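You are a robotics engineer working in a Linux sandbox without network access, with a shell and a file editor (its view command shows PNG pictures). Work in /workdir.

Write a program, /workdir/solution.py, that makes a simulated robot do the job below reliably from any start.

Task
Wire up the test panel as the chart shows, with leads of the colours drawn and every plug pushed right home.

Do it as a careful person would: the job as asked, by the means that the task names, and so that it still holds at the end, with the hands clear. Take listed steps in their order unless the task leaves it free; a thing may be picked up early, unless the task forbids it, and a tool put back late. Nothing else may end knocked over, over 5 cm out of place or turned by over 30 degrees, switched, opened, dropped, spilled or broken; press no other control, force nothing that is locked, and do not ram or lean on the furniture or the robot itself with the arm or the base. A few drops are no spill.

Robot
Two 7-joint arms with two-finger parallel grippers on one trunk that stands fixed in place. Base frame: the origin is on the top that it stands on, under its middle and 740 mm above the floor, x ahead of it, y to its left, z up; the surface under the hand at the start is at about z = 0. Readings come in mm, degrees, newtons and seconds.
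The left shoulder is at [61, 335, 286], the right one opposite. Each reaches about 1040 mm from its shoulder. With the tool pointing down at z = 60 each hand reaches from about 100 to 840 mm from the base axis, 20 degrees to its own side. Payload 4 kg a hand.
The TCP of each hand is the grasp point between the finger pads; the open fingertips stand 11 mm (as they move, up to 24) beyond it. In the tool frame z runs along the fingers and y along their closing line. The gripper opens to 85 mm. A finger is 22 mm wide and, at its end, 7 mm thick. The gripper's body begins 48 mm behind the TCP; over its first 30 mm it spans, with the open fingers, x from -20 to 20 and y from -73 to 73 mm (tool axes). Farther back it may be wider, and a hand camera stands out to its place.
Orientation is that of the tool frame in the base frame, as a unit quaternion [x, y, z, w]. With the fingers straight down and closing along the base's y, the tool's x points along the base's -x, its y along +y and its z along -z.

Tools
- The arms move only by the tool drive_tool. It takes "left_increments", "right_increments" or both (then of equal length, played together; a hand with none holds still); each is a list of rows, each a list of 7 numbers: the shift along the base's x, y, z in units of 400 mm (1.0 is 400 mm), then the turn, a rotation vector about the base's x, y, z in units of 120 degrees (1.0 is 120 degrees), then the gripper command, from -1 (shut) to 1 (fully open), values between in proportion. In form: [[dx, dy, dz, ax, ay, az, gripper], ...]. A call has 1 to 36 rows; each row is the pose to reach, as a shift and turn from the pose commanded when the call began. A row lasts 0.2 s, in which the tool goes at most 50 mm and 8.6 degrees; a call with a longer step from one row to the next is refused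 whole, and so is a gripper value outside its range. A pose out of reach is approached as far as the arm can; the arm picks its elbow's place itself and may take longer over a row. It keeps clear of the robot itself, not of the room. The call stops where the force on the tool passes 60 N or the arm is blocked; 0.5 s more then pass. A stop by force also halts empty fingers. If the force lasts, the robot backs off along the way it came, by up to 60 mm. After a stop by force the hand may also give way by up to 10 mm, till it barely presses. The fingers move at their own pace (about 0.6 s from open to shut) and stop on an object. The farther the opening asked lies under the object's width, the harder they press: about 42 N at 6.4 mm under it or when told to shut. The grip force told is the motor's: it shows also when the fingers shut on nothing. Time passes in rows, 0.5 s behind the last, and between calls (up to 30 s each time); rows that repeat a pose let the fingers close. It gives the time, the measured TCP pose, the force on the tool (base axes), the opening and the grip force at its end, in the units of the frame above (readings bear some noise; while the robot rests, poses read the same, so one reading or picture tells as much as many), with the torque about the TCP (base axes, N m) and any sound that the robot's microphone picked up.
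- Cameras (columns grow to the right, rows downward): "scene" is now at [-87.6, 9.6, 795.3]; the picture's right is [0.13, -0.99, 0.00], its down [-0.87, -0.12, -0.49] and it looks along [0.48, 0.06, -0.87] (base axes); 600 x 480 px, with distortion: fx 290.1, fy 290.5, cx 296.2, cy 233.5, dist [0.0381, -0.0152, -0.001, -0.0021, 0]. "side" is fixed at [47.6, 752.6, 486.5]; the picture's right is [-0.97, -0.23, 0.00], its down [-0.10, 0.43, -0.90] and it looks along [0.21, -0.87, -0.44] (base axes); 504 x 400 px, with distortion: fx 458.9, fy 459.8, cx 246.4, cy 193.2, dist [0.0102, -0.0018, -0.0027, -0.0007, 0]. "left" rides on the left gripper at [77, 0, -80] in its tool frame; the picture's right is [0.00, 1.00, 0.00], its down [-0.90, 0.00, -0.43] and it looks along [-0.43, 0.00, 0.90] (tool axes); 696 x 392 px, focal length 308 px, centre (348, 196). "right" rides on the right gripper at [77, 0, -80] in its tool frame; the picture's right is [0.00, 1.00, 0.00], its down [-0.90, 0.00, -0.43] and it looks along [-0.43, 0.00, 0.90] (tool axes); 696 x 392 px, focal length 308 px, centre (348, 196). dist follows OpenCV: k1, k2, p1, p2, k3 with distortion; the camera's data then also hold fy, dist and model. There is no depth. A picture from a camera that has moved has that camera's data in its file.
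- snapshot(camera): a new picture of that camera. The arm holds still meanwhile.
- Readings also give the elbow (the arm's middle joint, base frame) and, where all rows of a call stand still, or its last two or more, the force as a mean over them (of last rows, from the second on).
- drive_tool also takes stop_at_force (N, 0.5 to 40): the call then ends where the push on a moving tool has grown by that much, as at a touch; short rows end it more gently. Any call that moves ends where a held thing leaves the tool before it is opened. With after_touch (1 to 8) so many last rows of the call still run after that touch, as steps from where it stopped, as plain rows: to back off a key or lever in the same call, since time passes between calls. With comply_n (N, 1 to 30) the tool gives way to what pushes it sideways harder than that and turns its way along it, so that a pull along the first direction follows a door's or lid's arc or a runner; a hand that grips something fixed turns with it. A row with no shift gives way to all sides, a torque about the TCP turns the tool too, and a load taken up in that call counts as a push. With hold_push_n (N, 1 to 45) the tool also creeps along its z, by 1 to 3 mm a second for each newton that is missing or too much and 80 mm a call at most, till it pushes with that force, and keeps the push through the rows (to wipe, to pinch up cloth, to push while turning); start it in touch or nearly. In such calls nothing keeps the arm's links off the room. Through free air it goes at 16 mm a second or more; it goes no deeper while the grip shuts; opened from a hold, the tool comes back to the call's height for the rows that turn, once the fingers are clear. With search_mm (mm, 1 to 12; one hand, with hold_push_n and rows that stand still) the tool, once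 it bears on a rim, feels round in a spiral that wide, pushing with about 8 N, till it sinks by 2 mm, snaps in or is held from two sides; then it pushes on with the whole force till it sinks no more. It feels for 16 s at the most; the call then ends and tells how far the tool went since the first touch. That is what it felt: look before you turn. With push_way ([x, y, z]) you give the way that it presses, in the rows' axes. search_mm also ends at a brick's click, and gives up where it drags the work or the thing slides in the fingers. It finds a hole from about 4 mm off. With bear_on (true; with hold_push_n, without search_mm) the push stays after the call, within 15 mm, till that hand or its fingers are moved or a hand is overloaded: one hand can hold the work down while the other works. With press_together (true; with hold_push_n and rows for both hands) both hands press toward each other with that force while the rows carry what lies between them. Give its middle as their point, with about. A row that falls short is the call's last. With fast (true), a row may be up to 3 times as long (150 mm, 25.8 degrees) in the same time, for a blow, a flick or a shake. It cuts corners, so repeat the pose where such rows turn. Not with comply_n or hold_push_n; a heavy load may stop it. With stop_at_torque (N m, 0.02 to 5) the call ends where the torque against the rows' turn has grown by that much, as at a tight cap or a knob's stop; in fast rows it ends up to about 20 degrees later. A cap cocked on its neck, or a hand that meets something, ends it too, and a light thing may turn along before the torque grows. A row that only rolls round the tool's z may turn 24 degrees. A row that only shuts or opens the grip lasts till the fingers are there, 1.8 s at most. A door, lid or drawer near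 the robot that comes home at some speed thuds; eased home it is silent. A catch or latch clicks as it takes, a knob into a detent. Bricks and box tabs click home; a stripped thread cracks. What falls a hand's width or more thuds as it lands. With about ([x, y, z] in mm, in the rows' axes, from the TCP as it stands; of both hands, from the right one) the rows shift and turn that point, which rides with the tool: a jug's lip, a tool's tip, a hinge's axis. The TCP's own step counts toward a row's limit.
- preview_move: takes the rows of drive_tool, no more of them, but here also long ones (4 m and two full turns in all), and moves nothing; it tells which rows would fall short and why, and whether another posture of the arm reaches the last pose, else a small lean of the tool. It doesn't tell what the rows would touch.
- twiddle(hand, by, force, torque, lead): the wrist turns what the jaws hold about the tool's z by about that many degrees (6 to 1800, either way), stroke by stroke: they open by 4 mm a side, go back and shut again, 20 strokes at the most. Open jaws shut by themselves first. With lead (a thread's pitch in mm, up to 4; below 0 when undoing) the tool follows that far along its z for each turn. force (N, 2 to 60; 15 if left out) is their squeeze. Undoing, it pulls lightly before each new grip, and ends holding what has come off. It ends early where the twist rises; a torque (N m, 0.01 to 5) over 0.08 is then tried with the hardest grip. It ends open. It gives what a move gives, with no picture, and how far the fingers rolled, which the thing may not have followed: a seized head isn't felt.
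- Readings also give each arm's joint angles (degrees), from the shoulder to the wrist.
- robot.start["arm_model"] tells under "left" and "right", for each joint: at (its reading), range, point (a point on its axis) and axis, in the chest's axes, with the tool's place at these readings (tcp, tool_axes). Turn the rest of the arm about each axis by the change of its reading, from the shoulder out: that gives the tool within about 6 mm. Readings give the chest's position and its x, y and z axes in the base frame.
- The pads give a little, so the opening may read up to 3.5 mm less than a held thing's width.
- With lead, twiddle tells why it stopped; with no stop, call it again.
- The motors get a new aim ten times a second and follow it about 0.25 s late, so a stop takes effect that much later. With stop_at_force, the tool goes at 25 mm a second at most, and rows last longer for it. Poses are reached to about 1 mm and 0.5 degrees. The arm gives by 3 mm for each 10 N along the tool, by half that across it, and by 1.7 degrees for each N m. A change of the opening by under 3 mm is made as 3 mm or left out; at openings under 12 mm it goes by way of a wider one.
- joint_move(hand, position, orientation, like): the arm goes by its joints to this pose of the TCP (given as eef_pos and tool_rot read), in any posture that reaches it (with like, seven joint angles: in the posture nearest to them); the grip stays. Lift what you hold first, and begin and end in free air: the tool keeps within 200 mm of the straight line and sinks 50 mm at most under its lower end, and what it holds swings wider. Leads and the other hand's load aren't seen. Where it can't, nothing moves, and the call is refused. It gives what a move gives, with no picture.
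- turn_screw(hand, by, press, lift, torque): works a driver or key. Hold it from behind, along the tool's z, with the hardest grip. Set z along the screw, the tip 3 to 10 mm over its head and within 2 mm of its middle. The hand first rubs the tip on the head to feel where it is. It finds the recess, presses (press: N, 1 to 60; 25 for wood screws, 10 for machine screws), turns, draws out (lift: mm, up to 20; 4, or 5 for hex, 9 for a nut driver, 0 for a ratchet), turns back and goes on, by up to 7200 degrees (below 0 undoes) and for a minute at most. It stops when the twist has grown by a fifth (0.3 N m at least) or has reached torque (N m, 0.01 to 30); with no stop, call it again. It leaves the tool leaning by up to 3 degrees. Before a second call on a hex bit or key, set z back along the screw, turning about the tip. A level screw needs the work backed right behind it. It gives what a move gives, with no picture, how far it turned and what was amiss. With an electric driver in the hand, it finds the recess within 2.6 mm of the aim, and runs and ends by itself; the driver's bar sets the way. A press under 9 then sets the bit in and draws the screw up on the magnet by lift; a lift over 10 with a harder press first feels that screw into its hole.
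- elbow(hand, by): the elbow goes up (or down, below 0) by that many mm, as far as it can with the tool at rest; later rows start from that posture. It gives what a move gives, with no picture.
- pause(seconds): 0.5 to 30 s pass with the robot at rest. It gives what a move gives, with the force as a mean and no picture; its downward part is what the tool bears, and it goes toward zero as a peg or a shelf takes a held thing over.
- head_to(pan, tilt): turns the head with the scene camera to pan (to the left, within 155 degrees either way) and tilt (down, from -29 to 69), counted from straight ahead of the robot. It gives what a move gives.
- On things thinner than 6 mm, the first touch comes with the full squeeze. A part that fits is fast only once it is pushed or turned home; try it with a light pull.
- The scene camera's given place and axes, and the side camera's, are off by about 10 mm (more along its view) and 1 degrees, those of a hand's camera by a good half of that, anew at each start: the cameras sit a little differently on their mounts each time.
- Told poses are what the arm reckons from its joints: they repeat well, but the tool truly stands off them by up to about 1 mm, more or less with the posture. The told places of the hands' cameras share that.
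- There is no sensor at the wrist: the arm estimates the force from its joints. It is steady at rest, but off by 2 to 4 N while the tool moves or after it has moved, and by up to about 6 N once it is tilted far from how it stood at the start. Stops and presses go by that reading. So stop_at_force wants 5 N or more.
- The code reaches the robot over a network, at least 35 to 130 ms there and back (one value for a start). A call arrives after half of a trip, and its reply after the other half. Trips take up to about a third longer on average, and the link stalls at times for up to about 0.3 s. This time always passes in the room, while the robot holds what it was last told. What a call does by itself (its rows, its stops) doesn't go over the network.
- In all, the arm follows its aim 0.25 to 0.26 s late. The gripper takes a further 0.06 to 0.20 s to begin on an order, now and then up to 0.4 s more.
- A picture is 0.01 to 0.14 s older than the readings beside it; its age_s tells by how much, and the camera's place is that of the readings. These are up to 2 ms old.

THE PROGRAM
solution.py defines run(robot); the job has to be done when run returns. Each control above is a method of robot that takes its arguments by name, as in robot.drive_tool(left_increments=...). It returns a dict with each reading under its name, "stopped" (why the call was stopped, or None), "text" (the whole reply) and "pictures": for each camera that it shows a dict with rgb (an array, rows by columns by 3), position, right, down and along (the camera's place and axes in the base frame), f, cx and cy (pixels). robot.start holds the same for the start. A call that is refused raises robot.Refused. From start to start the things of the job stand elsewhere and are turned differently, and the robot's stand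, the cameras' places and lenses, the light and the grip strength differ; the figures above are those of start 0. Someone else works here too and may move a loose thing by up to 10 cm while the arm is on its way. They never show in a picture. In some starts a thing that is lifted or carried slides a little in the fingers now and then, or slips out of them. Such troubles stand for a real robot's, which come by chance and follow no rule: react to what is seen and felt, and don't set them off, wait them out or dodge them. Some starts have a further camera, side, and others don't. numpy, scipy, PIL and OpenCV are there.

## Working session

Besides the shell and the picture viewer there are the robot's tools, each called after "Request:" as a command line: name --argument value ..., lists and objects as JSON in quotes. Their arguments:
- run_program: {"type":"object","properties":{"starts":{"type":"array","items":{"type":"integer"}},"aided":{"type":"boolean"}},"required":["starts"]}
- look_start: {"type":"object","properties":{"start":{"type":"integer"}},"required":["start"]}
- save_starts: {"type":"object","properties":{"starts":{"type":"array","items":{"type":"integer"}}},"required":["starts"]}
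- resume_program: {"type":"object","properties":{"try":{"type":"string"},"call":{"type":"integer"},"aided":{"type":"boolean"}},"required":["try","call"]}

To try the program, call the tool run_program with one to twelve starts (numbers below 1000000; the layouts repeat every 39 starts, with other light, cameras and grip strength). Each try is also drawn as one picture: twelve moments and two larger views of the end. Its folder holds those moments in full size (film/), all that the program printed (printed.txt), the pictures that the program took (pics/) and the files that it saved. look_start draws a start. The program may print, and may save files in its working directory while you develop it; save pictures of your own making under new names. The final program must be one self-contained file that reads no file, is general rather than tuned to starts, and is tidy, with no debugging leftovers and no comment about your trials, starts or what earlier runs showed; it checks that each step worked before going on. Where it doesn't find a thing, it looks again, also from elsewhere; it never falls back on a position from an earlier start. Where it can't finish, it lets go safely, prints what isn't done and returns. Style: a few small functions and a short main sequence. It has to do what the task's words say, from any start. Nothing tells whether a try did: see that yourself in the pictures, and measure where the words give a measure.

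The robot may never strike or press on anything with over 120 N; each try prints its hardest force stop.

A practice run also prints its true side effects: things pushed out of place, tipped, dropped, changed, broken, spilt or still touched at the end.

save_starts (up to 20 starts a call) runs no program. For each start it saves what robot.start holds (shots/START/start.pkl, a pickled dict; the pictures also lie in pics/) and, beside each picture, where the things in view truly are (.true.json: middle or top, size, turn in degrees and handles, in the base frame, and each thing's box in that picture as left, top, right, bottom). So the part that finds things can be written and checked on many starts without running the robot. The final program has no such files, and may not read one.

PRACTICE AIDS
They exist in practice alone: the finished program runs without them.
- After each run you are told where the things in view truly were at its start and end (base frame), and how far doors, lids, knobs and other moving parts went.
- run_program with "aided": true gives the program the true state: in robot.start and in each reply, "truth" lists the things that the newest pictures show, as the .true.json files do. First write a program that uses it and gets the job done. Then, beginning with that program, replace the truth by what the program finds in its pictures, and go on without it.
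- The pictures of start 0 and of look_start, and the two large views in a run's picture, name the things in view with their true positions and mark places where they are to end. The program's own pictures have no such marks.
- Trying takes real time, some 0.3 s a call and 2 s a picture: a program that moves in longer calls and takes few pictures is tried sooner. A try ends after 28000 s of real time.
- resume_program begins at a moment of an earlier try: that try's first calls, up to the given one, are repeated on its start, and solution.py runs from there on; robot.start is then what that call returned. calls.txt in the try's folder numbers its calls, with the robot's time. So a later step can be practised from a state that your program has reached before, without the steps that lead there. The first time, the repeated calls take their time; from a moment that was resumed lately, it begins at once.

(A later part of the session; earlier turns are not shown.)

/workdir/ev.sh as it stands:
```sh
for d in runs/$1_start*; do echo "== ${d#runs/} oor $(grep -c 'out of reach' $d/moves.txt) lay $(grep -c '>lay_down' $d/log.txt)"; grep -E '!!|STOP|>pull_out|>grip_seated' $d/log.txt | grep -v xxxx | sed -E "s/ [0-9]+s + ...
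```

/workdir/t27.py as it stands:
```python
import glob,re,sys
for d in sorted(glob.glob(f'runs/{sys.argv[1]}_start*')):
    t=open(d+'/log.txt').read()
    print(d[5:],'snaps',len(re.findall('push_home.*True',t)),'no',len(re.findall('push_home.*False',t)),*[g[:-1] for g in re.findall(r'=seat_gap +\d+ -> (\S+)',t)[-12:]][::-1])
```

Request:
run_program --starts '[178,155,194,233,156,225,162,165,170,172]'

```text
start 178: the program ran to its end; ended at 913 s after 539 calls; force stops 0; side effects: none; picture: runs/027_start178/film.png
truly, at the start (base frame, mm): red patch lead middle [326.0, 206.0, 3.0]; red banana plug middle [421.0, 245.0, 6.0], turned -84.0 degrees; red banana plug middle [427.0, 187.0, 6.0], turned -84.0 degrees; red patch lead middle [223.0, -128.0, 3.0]; red banana plug middle [326.0, -136.0, 6.0], turned -111.0 degrees; red banana plug middle [305.0, -190.0, 6.0], turned -111.0 degrees; yellow patch lead middle [269.0, -438.0, 3.0]; yellow banana plug middle [359.0, -389.0, 6.0], turned -78.0 degrees; yellow banana plug middle [372.0, -446.0, 6.0], turned -78.0 degrees; yellow patch lead middle [231.0, -17.0, 3.0]; yellow banana plug middle [334.0, -19.0, 6.0], turned -108.0 degrees; yellow banana plug middle [317.0, -74.0, 6.0], turned -108.0 degrees; blue patch lead middle [186.0, 91.0, 3.0]; blue banana plug middle [288.0, 80.0, 6.0], turned -112.0 degrees; blue banana plug middle [266.0, 27.0, 6.0], turned -112.0 degrees; black patch lead middle [267.0, -301.0, 3.0]
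truly, at the end (base frame, mm): red patch lead middle [319.0, 71.0, 20.0]; red banana plug middle [413.0, 108.0, 42.0], turned -90.0 degrees; red banana plug middle [413.0, 32.0, 42.0], turned -90.0 degrees; red patch lead middle [320.0, 14.0, 21.0]; red banana plug middle [413.0, 72.0, 42.0], turned -90.0 degrees; red banana plug middle [413.0, -44.0, 42.0], turned -90.0 degrees; yellow patch lead middle [320.0, -137.0, 22.0]; yellow banana plug middle [413.0, -80.0, 42.0], turned -90.0 degrees; yellow banana plug middle [413.0, -196.0, 42.0], turned -90.0 degrees; yellow patch lead middle [319.0, -262.0, 29.0]; yellow banana plug middle [413.0, -232.0, 42.0], turned 90.0 degrees; yellow banana plug middle [413.0, -308.0, 42.0], turned -88.0 degrees; blue patch lead middle [321.0, -208.0, 26.0]; blue banana plug middle [413.0, -156.0, 42.0], turned 90.0 degrees; blue banana plug middle [413.0, -272.0, 42.0], turned -88.0 degrees; black patch lead middle [321.0, -61.0, 21.0]
end 539 913.4 78

start 155: the program ran to its end; ended at 949 s after 562 calls; force stops 0; side effects: none; picture: runs/027_start155/film.png
truly, at the start (base frame, mm): red patch lead middle [184.0, 377.0, 3.0]; red banana plug middle [286.0, 369.0, 6.0], turned -111.0 degrees; red banana plug middle [265.0, 314.0, 6.0], turned -111.0 degrees; red patch lead middle [199.0, -9.0, 3.0]; red banana plug middle [295.0, 29.0, 6.0], turned -85.0 degrees; red banana plug middle [300.0, -29.0, 6.0], turned -85.0 degrees; yellow patch lead middle [262.0, -248.0, 3.0]; yellow banana plug middle [357.0, -210.0, 6.0], turned -85.0 degrees; yellow banana plug middle [362.0, -268.0, 6.0], turned -85.0 degrees; yellow patch lead middle [243.0, 134.0, 6.0]; yellow banana plug middle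 [346.0, 133.0, 6.0], turned -111.0 degrees; yellow banana plug middle [325.0, 79.0, 6.0], turned -111.0 degrees; blue patch lead middle [146.0, 107.0, 3.0]; blue banana plug middle [232.0, 163.0, 6.0], turned -73.0 degrees; blue banana plug middle [249.0, 108.0, 6.0], turned -73.0 degrees; black patch lead middle [145.0, -140.0, 3.0]
truly, at the end (base frame, mm): red patch lead middle [269.0, 221.0, 20.0]; red banana plug middle [363.0, 258.0, 42.0], turned -90.0 degrees; red banana plug middle [363.0, 182.0, 42.0], turned -90.0 degrees; red patch lead middle [270.0, 164.0, 21.0]; red banana plug middle [363.0, 222.0, 42.0], turned -90.0 degrees; red banana plug middle [363.0, 106.0, 42.0], turned -90.0 degrees; yellow patch lead middle [271.0, 13.0, 21.0]; yellow banana plug middle [363.0, 70.0, 42.0], turned -90.0 degrees; yellow banana plug middle [363.0, -46.0, 42.0], turned -90.0 degrees; yellow patch lead middle [270.0, -119.0, 22.0]; yellow banana plug middle [363.0, -82.0, 42.0], turned -90.0 degrees; yellow banana plug middle [363.0, -158.0, 42.0], turned -90.0 degrees; blue patch lead middle [271.0, -60.0, 21.0]; blue banana plug middle [363.0, -6.0, 42.0], turned -90.0 degrees; blue banana plug middle [363.0, -122.0, 42.0], turned -90.0 degrees; black patch lead middle [271.0, 89.0, 21.0]
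end 562 949.1 81

start 194: the program ran to its end; ended at 822 s after 505 calls; force stops 0; side effects: none; picture: runs/027_start194/film.png
truly, at the start (base frame, mm): red patch lead middle [184.0, 377.0, 3.0]; red banana plug middle [286.0, 369.0, 6.0], turned -111.0 degrees; red banana plug middle [265.0, 314.0, 6.0], turned -111.0 degrees; red patch lead middle [199.0, -9.0, 3.0]; red banana plug middle [295.0, 29.0, 6.0], turned -85.0 degrees; red banana plug middle [300.0, -29.0, 6.0], turned -85.0 degrees; yellow patch lead middle [262.0, -248.0, 3.0]; yellow banana plug middle [357.0, -210.0, 6.0], turned -85.0 degrees; yellow banana plug middle [362.0, -268.0, 6.0], turned -85.0 degrees; yellow patch lead middle [243.0, 134.0, 6.0]; yellow banana plug middle [346.0, 133.0, 6.0], turned -111.0 degrees; yellow banana plug middle [325.0, 79.0, 6.0], turned -111.0 degrees; blue patch lead middle [146.0, 107.0, 3.0]; blue banana plug middle [232.0, 163.0, 6.0], turned -73.0 degrees; blue banana plug middle [249.0, 108.0, 6.0], turned -73.0 degrees; black patch lead middle [145.0, -140.0, 3.0]
truly, at the end (base frame, mm): red patch lead middle [269.0, 219.0, 20.0]; red banana plug middle [363.0, 258.0, 42.0], turned -90.0 degrees; red banana plug middle [363.0, 182.0, 42.0], turned -90.0 degrees; red patch lead middle [270.0, 163.0, 21.0]; red banana plug middle [363.0, 222.0, 42.0], turned -90.0 degrees; red banana plug middle [363.0, 106.0, 42.0], turned -90.0 degrees; yellow patch lead middle [269.0, -118.0, 21.0]; yellow banana plug middle [363.0, -82.0, 42.0], turned -90.0 degrees; yellow banana plug middle [363.0, -158.0, 42.0], turned -90.0 degrees; yellow patch lead middle [272.0, 6.0, 21.0]; yellow banana plug middle [363.0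, 70.0, 42.0], turned -90.0 degrees; yellow banana plug middle [363.0, -46.0, 42.0], turned -90.0 degrees; blue patch lead middle [271.0, -60.0, 21.0]; blue banana plug middle [363.0, -6.0, 42.0], turned -90.0 degrees; blue banana plug middle [363.0, -122.0, 42.0], turned -90.0 degrees; black patch lead middle [271.0, 88.0, 20.0]
end 505 821.5 80

start 233: the program ran to its end; ended at 886 s after 541 calls; force stops 0; side effects: none; picture: runs/027_start233/film.png
truly, at the start (base frame, mm): red patch lead middle [184.0, 377.0, 3.0]; red banana plug middle [286.0, 369.0, 6.0], turned -111.0 degrees; red banana plug middle [265.0, 314.0, 6.0], turned -111.0 degrees; red patch lead middle [199.0, -9.0, 3.0]; red banana plug middle [295.0, 29.0, 6.0], turned -85.0 degrees; red banana plug middle [300.0, -29.0, 6.0], turned -85.0 degrees; yellow patch lead middle [262.0, -248.0, 3.0]; yellow banana plug middle [357.0, -210.0, 6.0], turned -85.0 degrees; yellow banana plug middle [362.0, -268.0, 6.0], turned -85.0 degrees; yellow patch lead middle [243.0, 134.0, 6.0]; yellow banana plug middle [346.0, 133.0, 6.0], turned -111.0 degrees; yellow banana plug middle [325.0, 79.0, 6.0], turned -111.0 degrees; blue patch lead middle [146.0, 107.0, 3.0]; blue banana plug middle [232.0, 163.0, 6.0], turned -73.0 degrees; blue banana plug middle [249.0, 108.0, 6.0], turned -73.0 degrees; black patch lead middle [145.0, -140.0, 3.0]
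truly, at the end (base frame, mm): red patch lead middle [269.0, 220.0, 21.0]; red banana plug middle [363.0, 258.0, 42.0], turned -90.0 degrees; red banana plug middle [363.0, 182.0, 42.0], turned -90.0 degrees; red patch lead middle [270.0, 164.0, 21.0]; red banana plug middle [363.0, 222.0, 42.0], turned -90.0 degrees; red banana plug middle [363.0, 106.0, 42.0], turned -90.0 degrees; yellow patch lead middle [269.0, -118.0, 21.0]; yellow banana plug middle [363.0, -82.0, 42.0], turned -90.0 degrees; yellow banana plug middle [363.0, -158.0, 42.0], turned -90.0 degrees; yellow patch lead middle [290.0, 2.0, 25.0]; yellow banana plug middle [363.0, 70.0, 42.0], turned 89.0 degrees; yellow banana plug middle [363.0, -46.0, 42.0], turned 90.0 degrees; blue patch lead middle [271.0, -59.0, 21.0]; blue banana plug middle [363.0, -6.0, 42.0], turned -90.0 degrees; blue banana plug middle [363.0, -122.0, 42.0], turned -90.0 degrees; black patch lead middle [271.0, 88.0, 20.0]
end 541 886.2 86

start 156: the program ran to its end; ended at 937 s after 569 calls; force stops 0; side effects: none; picture: runs/027_start156/film.png
truly, at the start (base frame, mm): red patch lead middle [149.0, 247.0, 4.0]; red banana plug middle [235.0, 303.0, 6.0], turned -73.0 degrees; red banana plug middle [252.0, 246.0, 6.0], turned -75.0 degrees; red patch lead middle [209.0, -42.0, 3.0]; red banana plug middle [307.0, -11.0, 6.0], turned -89.0 degrees; red banana plug middle [308.0, -69.0, 6.0], turned -89.0 degrees; yellow patch lead middle [235.0, -260.0, 3.0]; yellow banana plug middle [336.0, -278.0, 6.0], turned -116.0 degrees; yellow banana plug middle [311.0, -330.0, 6.0], turned -116.0 degrees; yellow patch lead middle [197.0, 87.0, 3.0]; yellow banana plug middle [298.0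, 106.0, 6.0], turned -96.0 degrees; yellow banana plug middle [292.0, 49.0, 6.0], turned -96.0 degrees; blue patch lead middle [223.0, 242.0, 3.0]; blue banana plug middle [323.0, 220.0, 6.0], turned -120.0 degrees; blue banana plug middle [295.0, 169.0, 6.0], turned -119.0 degrees; black patch lead middle [155.0, -143.0, 3.0]
truly, at the end (base frame, mm): red patch lead middle [273.0, 109.0, 30.0]; red banana plug middle [363.0, 56.0, 42.0], turned 92.0 degrees; red banana plug middle [363.0, 172.0, 42.0], turned -90.0 degrees; red patch lead middle [269.0, 170.0, 21.0]; red banana plug middle [363.0, 208.0, 42.0], turned -90.0 degrees; red banana plug middle [363.0, 132.0, 42.0], turned -90.0 degrees; yellow patch lead middle [270.0, -39.0, 23.0]; yellow banana plug middle [363.0, 20.0, 42.0], turned -90.0 degrees; yellow banana plug middle [363.0, -96.0, 42.0], turned -90.0 degrees; yellow patch lead middle [268.0, -162.0, 28.0]; yellow banana plug middle [363.0, -132.0, 42.0], turned 90.0 degrees; yellow banana plug middle [363.0, -208.0, 42.0], turned -87.0 degrees; blue patch lead middle [270.0, -110.0, 26.0]; blue banana plug middle [363.0, -56.0, 42.0], turned 90.0 degrees; blue banana plug middle [363.0, -172.0, 42.0], turned -88.0 degrees; black patch lead middle [271.0, 38.0, 20.0]
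end 569 937.2 88

start 225: the program ran to its end; ended at 1071 s after 592 calls; force stops 0; side effects: none; picture: runs/027_start225/film.png
truly, at the start (base frame, mm): red patch lead middle [162.0, 224.0, 3.0]; red banana plug middle [224.0, 305.0, 6.0], turned -54.0 degrees; red banana plug middle [258.0, 258.0, 6.0], turned -54.0 degrees; red patch lead middle [81.0, -127.0, 4.0]; red banana plug middle [178.0, -80.0, 6.0], turned -79.0 degrees; red banana plug middle [176.0, -135.0, 6.0], turned -74.0 degrees; yellow patch lead middle [198.0, -347.0, 3.0]; yellow banana plug middle [299.0, -328.0, 6.0], turned -96.0 degrees; yellow banana plug middle [294.0, -386.0, 6.0], turned -96.0 degrees; yellow patch lead middle [141.0, -9.0, 3.0]; yellow banana plug middle [236.0, 30.0, 6.0], turned -84.0 degrees; yellow banana plug middle [242.0, -27.0, 6.0], turned -84.0 degrees; blue patch lead middle [51.0, 116.0, 3.0]; blue banana plug middle [151.0, 138.0, 6.0], turned -94.0 degrees; blue banana plug middle [147.0, 80.0, 6.0], turned -94.0 degrees; black patch lead middle [110.0, -195.0, 4.0]
truly, at the end (base frame, mm): red patch lead middle [170.0, 124.0, 17.0]; red banana plug middle [263.0, 158.0, 42.0], turned -90.0 degrees; red banana plug middle [263.0, 82.0, 42.0], turned -90.0 degrees; red patch lead middle [171.0, 63.0, 20.0]; red banana plug middle [263.0, 122.0, 42.0], turned -90.0 degrees; red banana plug middle [263.0, 6.0, 42.0], turned -90.0 degrees; yellow patch lead middle [183.0, -86.0, 24.0]; yellow banana plug middle [263.0, -146.0, 42.0], turned -90.0 degrees; yellow banana plug middle [263.0, -30.0, 42.0], turned -90.0 degrees; yellow patch lead middle [168.0, -220.0, 24.0]; yellow banana plug middle [263.0, -182.0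, 42.0], turned 90.0 degrees; yellow banana plug middle [263.0, -258.0, 42.0], turned -90.0 degrees; blue patch lead middle [172.0, -158.0, 29.0]; blue banana plug middle [263.0, -106.0, 42.0], turned 90.0 degrees; blue banana plug middle [263.0, -222.0, 42.0], turned 90.0 degrees; black patch lead middle [170.0, -15.0, 21.0]
end 592 1071.3 120

start 162: the program ran to its end; ended at 900 s after 531 calls; force stops 0; side effects: none; picture: runs/027_start162/film.png
truly, at the start (base frame, mm): red patch lead middle [303.0, 408.0, 3.0]; red banana plug middle [403.0, 381.0, 6.0], turned -122.0 degrees; red banana plug middle [372.0, 331.0, 6.0], turned -122.0 degrees; red patch lead middle [282.0, -70.0, 3.0]; red banana plug middle [351.0, 7.0, 6.0], turned -59.0 degrees; red banana plug middle [381.0, -43.0, 6.0], turned -59.0 degrees; yellow patch lead middle [253.0, -309.0, 3.0]; yellow banana plug middle [336.0, -248.0, 6.0], turned -70.0 degrees; yellow banana plug middle [355.0, -302.0, 6.0], turned -70.0 degrees; yellow patch lead middle [260.0, 137.0, 3.0]; yellow banana plug middle [363.0, 133.0, 6.0], turned -110.0 degrees; yellow banana plug middle [344.0, 78.0, 6.0], turned -109.0 degrees; blue patch lead middle [183.0, 192.0, 4.0]; blue banana plug middle [276.0, 239.0, 6.0], turned -79.0 degrees; blue banana plug middle [284.0, 178.0, 6.0], turned -81.0 degrees; black patch lead middle [193.0, -118.0, 3.0]
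truly, at the end (base frame, mm): red patch lead middle [319.0, 221.0, 20.0]; red banana plug middle [413.0, 258.0, 42.0], turned -90.0 degrees; red banana plug middle [413.0, 182.0, 42.0], turned -90.0 degrees; red patch lead middle [320.0, 165.0, 21.0]; red banana plug middle [413.0, 222.0, 42.0], turned -90.0 degrees; red banana plug middle [413.0, 106.0, 42.0], turned -90.0 degrees; yellow patch lead middle [320.0, 14.0, 22.0]; yellow banana plug middle [413.0, 70.0, 42.0], turned -90.0 degrees; yellow banana plug middle [413.0, -46.0, 42.0], turned -90.0 degrees; yellow patch lead middle [318.0, -112.0, 28.0]; yellow banana plug middle [413.0, -82.0, 42.0], turned 90.0 degrees; yellow banana plug middle [413.0, -158.0, 42.0], turned -85.0 degrees; blue patch lead middle [321.0, -58.0, 26.0]; blue banana plug middle [413.0, -6.0, 42.0], turned 90.0 degrees; blue banana plug middle [413.0, -122.0, 42.0], turned -84.0 degrees; black patch lead middle [320.0, 89.0, 21.0]
end 531 899.8 78

start 165: the program ran to its end; ended at 932 s after 538 calls; force stops 0; side effects: none; picture: runs/027_start165/film.png
truly, at the start (base frame, mm): red patch lead middle [182.0, 321.0, 3.0]; red banana plug middle [277.0, 282.0, 6.0], turned -129.0 degrees; red banana plug middle [240.0, 236.0, 6.0], turned -129.0 degrees; red patch lead middle [179.0, -85.0, 3.0]; red banana plug middle [276.0, -51.0, 6.0], turned -87.0 degrees; red banana plug middle [279.0, -109.0, 6.0], turned -87.0 degrees; yellow patch lead middle [245.0, -269.0, 3.0]; yellow banana plug middle [348.0, -265.0, 6.0], turned -105.0 degrees; yellow banana plug middle [333.0, -322.0, 6.0], turned -104.0 degrees; yellow patch lead middle [171.0, 82.0, 4.0]; yellow banana plug middle [278.0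, 67.0, 6.0], turned -107.0 degrees; yellow banana plug middle [243.0, 16.0, 6.0], turned -117.0 degrees; blue patch lead middle [154.0, 116.0, 3.0]; blue banana plug middle [236.0, 174.0, 6.0], turned -70.0 degrees; blue banana plug middle [257.0, 124.0, 6.0], turned -74.0 degrees; black patch lead middle [159.0, -190.0, 3.0]
truly, at the end (base frame, mm): red patch lead middle [269.0, 171.0, 21.0]; red banana plug middle [363.0, 208.0, 42.0], turned -90.0 degrees; red banana plug middle [363.0, 132.0, 42.0], turned -90.0 degrees; red patch lead middle [270.0, 115.0, 21.0]; red banana plug middle [363.0, 172.0, 42.0], turned -90.0 degrees; red banana plug middle [363.0, 56.0, 42.0], turned -90.0 degrees; yellow patch lead middle [271.0, -36.0, 20.0]; yellow banana plug middle [363.0, 20.0, 42.0], turned -90.0 degrees; yellow banana plug middle [363.0, -96.0, 42.0], turned -90.0 degrees; yellow patch lead middle [270.0, -163.0, 21.0]; yellow banana plug middle [363.0, -132.0, 42.0], turned -90.0 degrees; yellow banana plug middle [363.0, -208.0, 42.0], turned -90.0 degrees; blue patch lead middle [270.0, -112.0, 23.0]; blue banana plug middle [363.0, -172.0, 42.0], turned 90.0 degrees; blue banana plug middle [363.0, -56.0, 42.0], turned 90.0 degrees; black patch lead middle [271.0, 39.0, 21.0]
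end 538 932.2 79

start 170: the program ran to its end; ended at 897 s after 537 calls; force stops 0; side effects: none; picture: runs/027_start170/film.png
truly, at the start (base frame, mm): red patch lead middle [204.0, 285.0, 3.0]; red banana plug middle [289.0, 343.0, 6.0], turned -72.0 degrees; red banana plug middle [307.0, 288.0, 6.0], turned -72.0 degrees; red patch lead middle [270.0, -49.0, 3.0]; red banana plug middle [359.0, 3.0, 6.0], turned -76.0 degrees; red banana plug middle [373.0, -53.0, 6.0], turned -75.0 degrees; yellow patch lead middle [317.0, -322.0, 3.0]; yellow banana plug middle [389.0, -248.0, 6.0], turned -61.0 degrees; yellow banana plug middle [418.0, -299.0, 6.0], turned -61.0 degrees; yellow patch lead middle [235.0, 160.0, 3.0]; yellow banana plug middle [337.0, 147.0, 6.0], turned -113.0 degrees; yellow banana plug middle [314.0, 94.0, 6.0], turned -113.0 degrees; blue patch lead middle [288.0, 224.0, 3.0]; blue banana plug middle [388.0, 252.0, 6.0], turned -91.0 degrees; blue banana plug middle [387.0, 194.0, 6.0], turned -91.0 degrees; black patch lead middle [285.0, -197.0, 3.0]
truly, at the end (base frame, mm): red patch lead middle [319.0, 220.0, 20.0]; red banana plug middle [413.0, 258.0, 42.0], turned -90.0 degrees; red banana plug middle [413.0, 182.0, 42.0], turned -90.0 degrees; red patch lead middle [321.0, 164.0, 21.0]; red banana plug middle [413.0, 222.0, 42.0], turned -90.0 degrees; red banana plug middle [413.0, 106.0, 42.0], turned -90.0 degrees; yellow patch lead middle [320.0, 11.0, 23.0]; yellow banana plug middle [413.0, 70.0, 42.0], turned -90.0 degrees; yellow banana plug middle [413.0, -46.0, 42.0], turned -90.0 degrees; yellow patch lead middle [319.0, -116.0, 20.0]; yellow banana plug middle [413.0, -82.0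, 42.0], turned -90.0 degrees; yellow banana plug middle [413.0, -158.0, 42.0], turned -90.0 degrees; blue patch lead middle [321.0, -60.0, 26.0]; blue banana plug middle [413.0, -6.0, 42.0], turned 90.0 degrees; blue banana plug middle [413.0, -122.0, 42.0], turned -89.0 degrees; black patch lead middle [321.0, 89.0, 21.0]
end 537 896.9 84

start 172: the program ran to its end; ended at 879 s after 535 calls; force stops 0; side effects: none; picture: runs/027_start172/film.png
truly, at the start (base frame, mm): red patch lead middle [308.0, 285.0, 3.0]; red banana plug middle [380.0, 359.0, 6.0], turned -61.0 degrees; red banana plug middle [409.0, 308.0, 6.0], turned -61.0 degrees; red patch lead middle [263.0, -14.0, 4.0]; red banana plug middle [363.0, 7.0, 6.0], turned -93.0 degrees; red banana plug middle [359.0, -50.0, 6.0], turned -96.0 degrees; yellow patch lead middle [379.0, -321.0, 3.0]; yellow banana plug middle [461.0, -259.0, 6.0], turned -70.0 degrees; yellow banana plug middle [481.0, -314.0, 6.0], turned -70.0 degrees; yellow patch lead middle [225.0, 47.0, 3.0]; yellow banana plug middle [311.0, 110.0, 6.0], turned -67.0 degrees; yellow banana plug middle [323.0, 52.0, 6.0], turned -67.0 degrees; blue patch lead middle [290.0, 150.0, 3.0]; blue banana plug middle [384.0, 191.0, 6.0], turned -83.0 degrees; blue banana plug middle [391.0, 134.0, 6.0], turned -83.0 degrees; black patch lead middle [275.0, -123.0, 3.0]
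truly, at the end (base frame, mm): red patch lead middle [319.0, 220.0, 20.0]; red banana plug middle [413.0, 258.0, 42.0], turned -90.0 degrees; red banana plug middle [413.0, 182.0, 42.0], turned -90.0 degrees; red patch lead middle [333.0, 165.0, 24.0]; red banana plug middle [413.0, 106.0, 42.0], turned -90.0 degrees; red banana plug middle [413.0, 222.0, 42.0], turned -90.0 degrees; yellow patch lead middle [320.0, 13.0, 23.0]; yellow banana plug middle [413.0, 70.0, 42.0], turned -90.0 degrees; yellow banana plug middle [413.0, -46.0, 42.0], turned -90.0 degrees; yellow patch lead middle [319.0, -110.0, 27.0]; yellow banana plug middle [413.0, -82.0, 42.0], turned 89.0 degrees; yellow banana plug middle [413.0, -158.0, 42.0], turned -88.0 degrees; blue patch lead middle [320.0, -60.0, 26.0]; blue banana plug middle [413.0, -6.0, 42.0], turned 90.0 degrees; blue banana plug middle [413.0, -122.0, 42.0], turned -83.0 degrees; black patch lead middle [321.0, 89.0, 21.0]
end 535 878.5 74
```

```bash
cd /workdir && sh ev.sh 027 7 | grep -v 'it sank\|changed by'; python t27.py 027 | cut -c1-100; cp -r src src_v6
```

```text
== 027_start155 oor 0 lay 2
471 >grip_seated  9 0.42
== 027_start156 oor 0 lay 2
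101 !! pick_up ('the fingers did not close on the red plug')
199 STOP : the held thing left the tool; the commanded p [-2.5 -1.5 2.2]
205 >grip_seated  1 5.03
== 027_start162 oor 0 lay 2
== 027_start165 oor 0 lay 2
== 027_start170 oor 0 lay 2
== 027_start172 oor 0 lay 2
== 027_start178 oor 0 lay 2
== 027_start194 oor 0 lay 1
== 027_start225 oor 2 lay 3
497 !! pick_up ('the arm did not get through: out of reach')
516 !! pick_up ('a yellow plug had to be drawn clear first')
== 027_start233 oor 0 lay 2
287 !! pick_up ('no yellow plug lies where one seemed to be')
027_start155 snaps 11 no 2 -0.7 -0.7 -0.7 -0.5 -0.4 -0.7 -0.3 -0.2 -0.4 -0.0 -0.4 -0.4
027_start156 snaps 12 no 1 -0.5 -0.1 -0.4 -0.3 -0.2 -0.0 -0.1 -0.2 -0.2 -0.4 0.1 -0.0
027_start162 snaps 12 no 0 -0.6 -0.8 -0.7 -0.5 -0.3 -0.3 -0.3 -0.6 -0.0 -0.2 0.5 0.6
027_start165 snaps 12 no 0 -0.4 -0.5 -0.6 -0.2 -0.4 -0.3 -0.3 -0.4 -0.1 -0.5 -0.5 -0.4
027_start170 snaps 12 no 0 -0.3 -0.5 -0.4 -0.5 -0.2 -0.3 -0.0 -0.4 -0.3 -0.2 -0.3 -0.0
027_start172 snaps 12 no 0 -0.2 -0.1 -0.4 -0.5 -0.5 -0.6 -0.3 -0.7 -0.4 -0.2 0.3 -0.1
027_start178 snaps 12 no 0 -0.1 -0.3 -0.6 -0.3 -0.4 -0.3 -0.3 -0.7 -0.5 -0.2 0.1 -0.2
027_start194 snaps 12 no 0 -0.8 -0.4 -0.3 -0.2 -0.1 -0.4 -0.1 -0.3 -0.0 -0.0 -0.1 0.0
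027_start225 snaps 12 no 0 -0.3 -0.7 -0.1 -0.5 -0.7 -0.5 -0.4 -0.6 -0.4 -0.7 -0.4 -0.6
027_start233 snaps 12 no 0 -0.5 -0.5 -0.2 -0.5 -0.2 -0.3 -0.2 -0.6 -0.6 -0.4 -0.4 -0.7
```

Request:
run_program --starts '[157,159,160,168,173,174,175,176,193,185]'

```text
start 157: the program ran to its end; ended at 947 s after 570 calls; force stops 0; side effects: none; picture: runs/028_start157/film.png
truly, at the start (base frame, mm): red patch lead middle [312.0, 311.0, 3.0]; red banana plug middle [401.0, 363.0, 6.0], turned -76.0 degrees; red banana plug middle [415.0, 306.0, 6.0], turned -76.0 degrees; red patch lead middle [213.0, -30.0, 3.0]; red banana plug middle [312.0, -4.0, 6.0], turned -92.0 degrees; red banana plug middle [311.0, -62.0, 6.0], turned -92.0 degrees; yellow patch lead middle [312.0, -246.0, 3.0]; yellow banana plug middle [413.0, -265.0, 6.0], turned -117.0 degrees; yellow banana plug middle [386.0, -316.0, 6.0], turned -117.0 degrees; yellow patch lead middle [295.0, 8.0, 4.0]; yellow banana plug middle [365.0, 82.0, 6.0], turned -61.0 degrees; yellow banana plug middle [393.0, 31.0, 6.0], turned -61.0 degrees; blue patch lead middle [253.0, 122.0, 3.0]; blue banana plug middle [325.0, 195.0, 6.0], turned -61.0 degrees; blue banana plug middle [353.0, 144.0, 6.0], turned -61.0 degrees; black patch lead middle [288.0, -102.0, 3.0]
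truly, at the end (base frame, mm): red patch lead middle [319.0, 173.0, 19.0]; red banana plug middle [413.0, 208.0, 42.0], turned -90.0 degrees; red banana plug middle [413.0, 132.0, 42.0], turned -90.0 degrees; red patch lead middle [321.0, 113.0, 21.0]; red banana plug middle [413.0, 172.0, 42.0], turned -90.0 degrees; red banana plug middle [413.0, 56.0, 42.0], turned -90.0 degrees; yellow patch lead middle [320.0, -40.0, 23.0]; yellow banana plug middle [413.0, 20.0, 42.0], turned -90.0 degrees; yellow banana plug middle [413.0, -96.0, 42.0], turned -90.0 degrees; yellow patch lead middle [320.0, -168.0, 32.0]; yellow banana plug middle [413.0, -132.0, 42.0], turned 90.0 degrees; yellow banana plug middle [413.0, -208.0, 42.0], turned -97.0 degrees; blue patch lead middle [321.0, -109.0, 27.0]; blue banana plug middle [413.0, -56.0, 42.0], turned 90.0 degrees; blue banana plug middle [413.0, -172.0, 42.0], turned -88.0 degrees; black patch lead middle [320.0, 35.0, 21.0]
end 570 947.5 96

start 159: the program ran to its end; ended at 907 s after 542 calls; force stops 0; side effects: none; picture: runs/028_start159/film.png
truly, at the start (base frame, mm): red patch lead middle [192.0, 397.0, 3.0]; red banana plug middle [295.0, 397.0, 6.0], turned -106.0 degrees; red banana plug middle [279.0, 342.0, 6.0], turned -106.0 degrees; red patch lead middle [220.0, -13.0, 3.0]; red banana plug middle [309.0, 38.0, 6.0], turned -77.0 degrees; red banana plug middle [322.0, -18.0, 6.0], turned -77.0 degrees; yellow patch lead middle [293.0, -316.0, 3.0]; yellow banana plug middle [380.0, -261.0, 6.0], turned -75.0 degrees; yellow banana plug middle [396.0, -317.0, 6.0], turned -75.0 degrees; yellow patch lead middle [244.0, 146.0, 4.0]; yellow banana plug middle [347.0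, 146.0, 6.0], turned -105.0 degrees; yellow banana plug middle [330.0, 92.0, 6.0], turned -104.0 degrees; blue patch lead middle [216.0, 205.0, 4.0]; blue banana plug middle [279.0, 263.0, 7.0], turned 145.0 degrees; blue banana plug middle [312.0, 241.0, 6.0], turned 104.0 degrees; black patch lead middle [168.0, -125.0, 3.0]
truly, at the end (base frame, mm): red patch lead middle [269.0, 220.0, 20.0]; red banana plug middle [363.0, 258.0, 42.0], turned -90.0 degrees; red banana plug middle [363.0, 182.0, 42.0], turned -90.0 degrees; red patch lead middle [270.0, 165.0, 21.0]; red banana plug middle [363.0, 222.0, 42.0], turned -90.0 degrees; red banana plug middle [363.0, 106.0, 42.0], turned -90.0 degrees; yellow patch lead middle [271.0, 13.0, 20.0]; yellow banana plug middle [363.0, 70.0, 42.0], turned -90.0 degrees; yellow banana plug middle [363.0, -46.0, 42.0], turned -90.0 degrees; yellow patch lead middle [269.0, -111.0, 29.0]; yellow banana plug middle [363.0, -82.0, 42.0], turned 91.0 degrees; yellow banana plug middle [363.0, -158.0, 42.0], turned -91.0 degrees; blue patch lead middle [276.0, -67.0, 27.0]; blue banana plug middle [363.0, -6.0, 42.0], turned 90.0 degrees; blue banana plug middle [363.0, -122.0, 42.0], turned 91.0 degrees; black patch lead middle [271.0, 89.0, 21.0]
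end 542 907.3 88

start 160: the program ran to its end; ended at 937 s after 539 calls; force stops 0; side effects: none; picture: runs/028_start160/film.png
truly, at the start (base frame, mm): red patch lead middle [152.0, 246.0, 4.0]; red banana plug middle [243.0, 293.0, 6.0], turned -79.0 degrees; red banana plug middle [255.0, 236.0, 6.0], turned -80.0 degrees; red patch lead middle [194.0, -88.0, 3.0]; red banana plug middle [279.0, -30.0, 6.0], turned -72.0 degrees; red banana plug middle [296.0, -86.0, 6.0], turned -72.0 degrees; yellow patch lead middle [280.0, -387.0, 3.0]; yellow banana plug middle [357.0, -319.0, 6.0], turned -65.0 degrees; yellow banana plug middle [382.0, -372.0, 6.0], turned -65.0 degrees; yellow patch lead middle [194.0, 55.0, 3.0]; yellow banana plug middle [289.0, 95.0, 6.0], turned -84.0 degrees; yellow banana plug middle [295.0, 37.0, 6.0], turned -84.0 degrees; blue patch lead middle [231.0, 233.0, 3.0]; blue banana plug middle [334.0, 240.0, 6.0], turned -102.0 degrees; blue banana plug middle [321.0, 183.0, 6.0], turned -102.0 degrees; black patch lead middle [221.0, -206.0, 3.0]
truly, at the end (base frame, mm): red patch lead middle [269.0, 170.0, 20.0]; red banana plug middle [363.0, 208.0, 42.0], turned -90.0 degrees; red banana plug middle [363.0, 132.0, 42.0], turned -90.0 degrees; red patch lead middle [270.0, 115.0, 22.0]; red banana plug middle [363.0, 172.0, 42.0], turned -90.0 degrees; red banana plug middle [363.0, 56.0, 42.0], turned -90.0 degrees; yellow patch lead middle [270.0, -36.0, 23.0]; yellow banana plug middle [363.0, 20.0, 42.0], turned -90.0 degrees; yellow banana plug middle [363.0, -96.0, 42.0], turned -90.0 degrees; yellow patch lead middle [269.0, -162.0, 28.0]; yellow banana plug middle [363.0, -132.0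, 42.0], turned 90.0 degrees; yellow banana plug middle [363.0, -208.0, 42.0], turned -90.0 degrees; blue patch lead middle [271.0, -109.0, 26.0]; blue banana plug middle [363.0, -56.0, 42.0], turned 89.0 degrees; blue banana plug middle [363.0, -172.0, 42.0], turned -90.0 degrees; black patch lead middle [271.0, 39.0, 21.0]
end 539 937.3 99

start 168: the program ran to its end; ended at 938 s after 548 calls; force stops 0; side effects: none; picture: runs/028_start168/film.png
truly, at the start (base frame, mm): red patch lead middle [300.0, 287.0, 3.0]; red banana plug middle [398.0, 318.0, 6.0], turned -89.0 degrees; red banana plug middle [399.0, 259.0, 6.0], turned -89.0 degrees; red patch lead middle [186.0, -66.0, 3.0]; red banana plug middle [288.0, -75.0, 6.0], turned -111.0 degrees; red banana plug middle [267.0, -129.0, 6.0], turned -111.0 degrees; yellow patch lead middle [214.0, -410.0, 3.0]; yellow banana plug middle [288.0, -338.0, 6.0], turned -62.0 degrees; yellow banana plug middle [315.0, -390.0, 6.0], turned -62.0 degrees; yellow patch lead middle [187.0, 15.0, 3.0]; yellow banana plug middle [285.0, 46.0, 6.0], turned -89.0 degrees; yellow banana plug middle [286.0, -12.0, 6.0], turned -89.0 degrees; blue patch lead middle [241.0, 203.0, 3.0]; blue banana plug middle [344.0, 207.0, 6.0], turned -104.0 degrees; blue banana plug middle [330.0, 151.0, 6.0], turned -104.0 degrees; black patch lead middle [161.0, -242.0, 3.0]
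truly, at the end (base frame, mm): red patch lead middle [270.0, 65.0, 21.0]; red banana plug middle [363.0, 122.0, 42.0], turned -90.0 degrees; red banana plug middle [363.0, 6.0, 42.0], turned -90.0 degrees; red patch lead middle [269.0, 119.0, 20.0]; red banana plug middle [363.0, 158.0, 42.0], turned -90.0 degrees; red banana plug middle [363.0, 82.0, 42.0], turned -90.0 degrees; yellow patch lead middle [270.0, -88.0, 22.0]; yellow banana plug middle [363.0, -30.0, 42.0], turned -90.0 degrees; yellow banana plug middle [363.0, -146.0, 42.0], turned -90.0 degrees; yellow patch lead middle [268.0, -212.0, 28.0]; yellow banana plug middle [363.0, -182.0, 42.0], turned 90.0 degrees; yellow banana plug middle [363.0, -258.0, 42.0], turned -87.0 degrees; blue patch lead middle [271.0, -157.0, 28.0]; blue banana plug middle [363.0, -106.0, 42.0], turned 90.0 degrees; blue banana plug middle [363.0, -222.0, 42.0], turned -84.0 degrees; black patch lead middle [270.0, -11.0, 21.0]
end 548 937.6 87

start 173: the program ran to its end; ended at 895 s after 534 calls; force stops 0; side effects: none; picture: runs/028_start173/film.png
truly, at the start (base frame, mm): red patch lead middle [206.0, 283.0, 3.0]; red banana plug middle [287.0, 345.0, 6.0], turned -69.0 degrees; red banana plug middle [308.0, 291.0, 6.0], turned -69.0 degrees; red patch lead middle [260.0, -46.0, 3.0]; red banana plug middle [341.0, 18.0, 6.0], turned -68.0 degrees; red banana plug middle [362.0, -35.0, 6.0], turned -68.0 degrees; yellow patch lead middle [283.0, -232.0, 4.0]; yellow banana plug middle [397.0, -241.0, 6.0], turned -103.0 degrees; yellow banana plug middle [352.0, -293.0, 6.0], turned -109.0 degrees; yellow patch lead middle [278.0, 101.0, 3.0]; yellow banana plug middle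 [377.0, 131.0, 6.0], turned -90.0 degrees; yellow banana plug middle [377.0, 73.0, 6.0], turned -90.0 degrees; blue patch lead middle [296.0, 215.0, 3.0]; blue banana plug middle [390.0, 258.0, 6.0], turned -82.0 degrees; blue banana plug middle [397.0, 201.0, 6.0], turned -82.0 degrees; black patch lead middle [284.0, -198.0, 4.0]
truly, at the end (base frame, mm): red patch lead middle [319.0, 220.0, 21.0]; red banana plug middle [413.0, 258.0, 42.0], turned -90.0 degrees; red banana plug middle [413.0, 182.0, 42.0], turned -90.0 degrees; red patch lead middle [321.0, 164.0, 21.0]; red banana plug middle [413.0, 222.0, 42.0], turned -90.0 degrees; red banana plug middle [413.0, 106.0, 42.0], turned -90.0 degrees; yellow patch lead middle [320.0, 11.0, 24.0]; yellow banana plug middle [413.0, -46.0, 42.0], turned 90.0 degrees; yellow banana plug middle [413.0, 70.0, 42.0], turned 90.0 degrees; yellow patch lead middle [318.0, -113.0, 28.0]; yellow banana plug middle [413.0, -82.0, 42.0], turned 90.0 degrees; yellow banana plug middle [413.0, -158.0, 42.0], turned -87.0 degrees; blue patch lead middle [321.0, -61.0, 26.0]; blue banana plug middle [413.0, -6.0, 42.0], turned 90.0 degrees; blue banana plug middle [413.0, -122.0, 42.0], turned -88.0 degrees; black patch lead middle [321.0, 89.0, 21.0]
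end 534 894.7 82

start 174: the program ran to its end; ended at 946 s after 538 calls; force stops 0; side effects: none; picture: runs/028_start174/film.png
truly, at the start (base frame, mm): red patch lead middle [267.0, 417.0, 3.0]; red banana plug middle [368.0, 398.0, 6.0], turned -117.0 degrees; red banana plug middle [342.0, 346.0, 6.0], turned -117.0 degrees; red patch lead middle [230.0, 30.0, 3.0]; red banana plug middle [333.0, 30.0, 6.0], turned -107.0 degrees; red banana plug middle [316.0, -26.0, 6.0], turned -107.0 degrees; yellow patch lead middle [152.0, -180.0, 3.0]; yellow banana plug middle [255.0, -176.0, 6.0], turned -104.0 degrees; yellow banana plug middle [241.0, -232.0, 6.0], turned -104.0 degrees; yellow patch lead middle [239.0, 105.0, 3.0]; yellow banana plug middle [340.0, 126.0, 6.0], turned -94.0 degrees; yellow banana plug middle [335.0, 68.0, 6.0], turned -94.0 degrees; blue patch lead middle [249.0, 200.0, 3.0]; blue banana plug middle [340.0, 249.0, 6.0], turned -78.0 degrees; blue banana plug middle [352.0, 192.0, 6.0], turned -78.0 degrees; black patch lead middle [210.0, -106.0, 3.0]
truly, at the end (base frame, mm): red patch lead middle [319.0, 221.0, 20.0]; red banana plug middle [413.0, 258.0, 42.0], turned -90.0 degrees; red banana plug middle [413.0, 182.0, 42.0], turned -90.0 degrees; red patch lead middle [320.0, 164.0, 21.0]; red banana plug middle [413.0, 222.0, 42.0], turned -90.0 degrees; red banana plug middle [413.0, 106.0, 42.0], turned -90.0 degrees; yellow patch lead middle [320.0, 12.0, 22.0]; yellow banana plug middle [413.0, 70.0, 42.0], turned -90.0 degrees; yellow banana plug middle [413.0, -46.0, 42.0], turned -90.0 degrees; yellow patch lead middle [319.0, -112.0, 28.0]; yellow banana plug middle [413.0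, -82.0, 42.0], turned 90.0 degrees; yellow banana plug middle [413.0, -158.0, 42.0], turned -90.0 degrees; blue patch lead middle [321.0, -59.0, 26.0]; blue banana plug middle [413.0, -6.0, 42.0], turned 90.0 degrees; blue banana plug middle [413.0, -122.0, 42.0], turned -88.0 degrees; black patch lead middle [320.0, 89.0, 21.0]
end 538 946.0 88

start 175: the program ran to its end; ended at 928 s after 555 calls; force stops 0; side effects: none; picture: runs/028_start175/film.png
truly, at the start (base frame, mm): red patch lead middle [251.0, 282.0, 3.0]; red banana plug middle [353.0, 298.0, 6.0], turned -97.0 degrees; red banana plug middle [345.0, 241.0, 6.0], turned -97.0 degrees; red patch lead middle [240.0, -85.0, 5.0]; red banana plug middle [336.0, -52.0, 6.0], turned -88.0 degrees; red banana plug middle [338.0, -110.0, 6.0], turned -88.0 degrees; yellow patch lead middle [172.0, -396.0, 3.0]; yellow banana plug middle [239.0, -318.0, 6.0], turned -57.0 degrees; yellow banana plug middle [270.0, -367.0, 6.0], turned -57.0 degrees; yellow patch lead middle [218.0, 52.0, 3.0]; yellow banana plug middle [320.0, 49.0, 6.0], turned -108.0 degrees; yellow banana plug middle [303.0, -6.0, 6.0], turned -108.0 degrees; blue patch lead middle [205.0, 167.0, 3.0]; blue banana plug middle [307.0, 181.0, 6.0], turned -99.0 degrees; blue banana plug middle [298.0, 123.0, 6.0], turned -99.0 degrees; black patch lead middle [130.0, -142.0, 3.0]
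truly, at the end (base frame, mm): red patch lead middle [269.0, 120.0, 20.0]; red banana plug middle [363.0, 158.0, 42.0], turned -90.0 degrees; red banana plug middle [363.0, 82.0, 42.0], turned -90.0 degrees; red patch lead middle [271.0, 65.0, 21.0]; red banana plug middle [363.0, 122.0, 42.0], turned -90.0 degrees; red banana plug middle [363.0, 6.0, 42.0], turned -90.0 degrees; yellow patch lead middle [270.0, -89.0, 23.0]; yellow banana plug middle [363.0, -30.0, 42.0], turned -90.0 degrees; yellow banana plug middle [363.0, -146.0, 42.0], turned -90.0 degrees; yellow patch lead middle [269.0, -212.0, 29.0]; yellow banana plug middle [363.0, -182.0, 42.0], turned 90.0 degrees; yellow banana plug middle [363.0, -258.0, 42.0], turned -92.0 degrees; blue patch lead middle [271.0, -158.0, 27.0]; blue banana plug middle [363.0, -106.0, 42.0], turned 90.0 degrees; blue banana plug middle [363.0, -222.0, 42.0], turned -91.0 degrees; black patch lead middle [270.0, -12.0, 21.0]
end 555 928.5 91

start 176: the program ran to its end; ended at 944 s after 545 calls; force stops 0; side effects: none; picture: runs/028_start176/film.png
truly, at the start (base frame, mm): red patch lead middle [227.0, 385.0, 3.0]; red banana plug middle [325.0, 353.0, 6.0], turned -125.0 degrees; red banana plug middle [292.0, 305.0, 6.0], turned -125.0 degrees; red patch lead middle [220.0, -10.0, 3.0]; red banana plug middle [322.0, 4.0, 6.0], turned -98.0 degrees; red banana plug middle [314.0, -53.0, 6.0], turned -98.0 degrees; yellow patch lead middle [119.0, -223.0, 3.0]; yellow banana plug middle [217.0, -190.0, 6.0], turned -88.0 degrees; yellow banana plug middle [219.0, -249.0, 6.0], turned -88.0 degrees; yellow patch lead middle [207.0, 77.0, 3.0]; yellow banana plug middle [295.0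, 131.0, 6.0], turned -75.0 degrees; yellow banana plug middle [310.0, 74.0, 6.0], turned -75.0 degrees; blue patch lead middle [126.0, 218.0, 3.0]; blue banana plug middle [228.0, 233.0, 6.0], turned -98.0 degrees; blue banana plug middle [220.0, 176.0, 6.0], turned -98.0 degrees; black patch lead middle [244.0, -113.0, 3.0]
truly, at the end (base frame, mm): red patch lead middle [269.0, 220.0, 21.0]; red banana plug middle [363.0, 258.0, 42.0], turned -90.0 degrees; red banana plug middle [363.0, 182.0, 42.0], turned -90.0 degrees; red patch lead middle [270.0, 164.0, 21.0]; red banana plug middle [363.0, 222.0, 42.0], turned -90.0 degrees; red banana plug middle [363.0, 106.0, 42.0], turned -90.0 degrees; yellow patch lead middle [270.0, 12.0, 23.0]; yellow banana plug middle [363.0, 70.0, 42.0], turned -90.0 degrees; yellow banana plug middle [363.0, -46.0, 42.0], turned -90.0 degrees; yellow patch lead middle [269.0, -112.0, 28.0]; yellow banana plug middle [363.0, -82.0, 42.0], turned 90.0 degrees; yellow banana plug middle [363.0, -158.0, 42.0], turned -89.0 degrees; blue patch lead middle [271.0, -60.0, 28.0]; blue banana plug middle [363.0, -6.0, 42.0], turned 90.0 degrees; blue banana plug middle [363.0, -122.0, 42.0], turned -86.0 degrees; black patch lead middle [271.0, 89.0, 21.0]
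end 545 943.6 110

start 193: the program ran to its end; ended at 921 s after 533 calls; force stops 0; side effects: none; picture: runs/028_start193/film.png
truly, at the start (base frame, mm): red patch lead middle [250.0, 320.0, 3.0]; red banana plug middle [313.0, 401.0, 6.0], turned -54.0 degrees; red banana plug middle [347.0, 354.0, 6.0], turned -54.0 degrees; red patch lead middle [241.0, 28.0, 4.0]; red banana plug middle [343.0, 43.0, 6.0], turned -98.0 degrees; red banana plug middle [335.0, -15.0, 6.0], turned -99.0 degrees; yellow patch lead middle [210.0, -178.0, 3.0]; yellow banana plug middle [311.0, -189.0, 6.0], turned -110.0 degrees; yellow banana plug middle [290.0, -242.0, 6.0], turned -113.0 degrees; yellow patch lead middle [174.0, 37.0, 3.0]; yellow banana plug middle [238.0, 118.0, 6.0], turned -55.0 degrees; yellow banana plug middle [272.0, 71.0, 6.0], turned -55.0 degrees; blue patch lead middle [177.0, 153.0, 3.0]; blue banana plug middle [247.0, 229.0, 6.0], turned -59.0 degrees; blue banana plug middle [277.0, 179.0, 6.0], turned -59.0 degrees; black patch lead middle [217.0, -114.0, 4.0]
truly, at the end (base frame, mm): red patch lead middle [270.0, 210.0, 22.0]; red banana plug middle [363.0, 258.0, 42.0], turned -90.0 degrees; red banana plug middle [363.0, 182.0, 42.0], turned -90.0 degrees; red patch lead middle [278.0, 163.0, 25.0]; red banana plug middle [363.0, 222.0, 42.0], turned 90.0 degrees; red banana plug middle [363.0, 106.0, 42.0], turned 90.0 degrees; yellow patch lead middle [270.0, 13.0, 22.0]; yellow banana plug middle [363.0, 70.0, 42.0], turned -90.0 degrees; yellow banana plug middle [363.0, -46.0, 42.0], turned -90.0 degrees; yellow patch lead middle [269.0, -115.0, 20.0]; yellow banana plug middle [363.0, -82.0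, 42.0], turned -90.0 degrees; yellow banana plug middle [363.0, -158.0, 42.0], turned -90.0 degrees; blue patch lead middle [271.0, -59.0, 26.0]; blue banana plug middle [363.0, -6.0, 42.0], turned 90.0 degrees; blue banana plug middle [363.0, -122.0, 42.0], turned -89.0 degrees; black patch lead middle [270.0, 90.0, 23.0]
end 533 921.4 90

start 185: the program ran to its end; ended at 945 s after 541 calls; force stops 0; side effects: none; picture: runs/028_start185/film.png
truly, at the start (base frame, mm): red patch lead middle [207.0, 197.0, 3.0]; red banana plug middle [302.0, 235.0, 6.0], turned -84.0 degrees; red banana plug middle [308.0, 178.0, 6.0], turned -84.0 degrees; red patch lead middle [246.0, -101.0, 3.0]; red banana plug middle [348.0, -94.0, 6.0], turned -102.0 degrees; red banana plug middle [336.0, -150.0, 6.0], turned -102.0 degrees; yellow patch lead middle [331.0, -350.0, 3.0]; yellow banana plug middle [433.0, -336.0, 6.0], turned -98.0 degrees; yellow banana plug middle [424.0, -393.0, 6.0], turned -98.0 degrees; yellow patch lead middle [209.0, 10.0, 3.0]; yellow banana plug middle [311.0, 21.0, 6.0], turned -100.0 degrees; yellow banana plug middle [301.0, -36.0, 6.0], turned -100.0 degrees; blue patch lead middle [275.0, 94.0, 3.0]; blue banana plug middle [371.0, 131.0, 6.0], turned -85.0 degrees; blue banana plug middle [376.0, 73.0, 6.0], turned -85.0 degrees; black patch lead middle [265.0, -227.0, 3.0]
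truly, at the end (base frame, mm): red patch lead middle [319.0, 121.0, 20.0]; red banana plug middle [413.0, 158.0, 42.0], turned -90.0 degrees; red banana plug middle [413.0, 82.0, 42.0], turned -90.0 degrees; red patch lead middle [320.0, 64.0, 21.0]; red banana plug middle [413.0, 122.0, 42.0], turned -90.0 degrees; red banana plug middle [413.0, 6.0, 42.0], turned -90.0 degrees; yellow patch lead middle [332.0, -86.0, 24.0]; yellow banana plug middle [413.0, -146.0, 42.0], turned -90.0 degrees; yellow banana plug middle [413.0, -30.0, 42.0], turned -90.0 degrees; yellow patch lead middle [318.0, -212.0, 28.0]; yellow banana plug middle [413.0, -182.0, 42.0], turned 90.0 degrees; yellow banana plug middle [413.0, -258.0, 42.0], turned -88.0 degrees; blue patch lead middle [321.0, -158.0, 27.0]; blue banana plug middle [413.0, -106.0, 42.0], turned 91.0 degrees; blue banana plug middle [413.0, -222.0, 42.0], turned -92.0 degrees; black patch lead middle [321.0, -11.0, 20.0]
end 541 944.7 102
```

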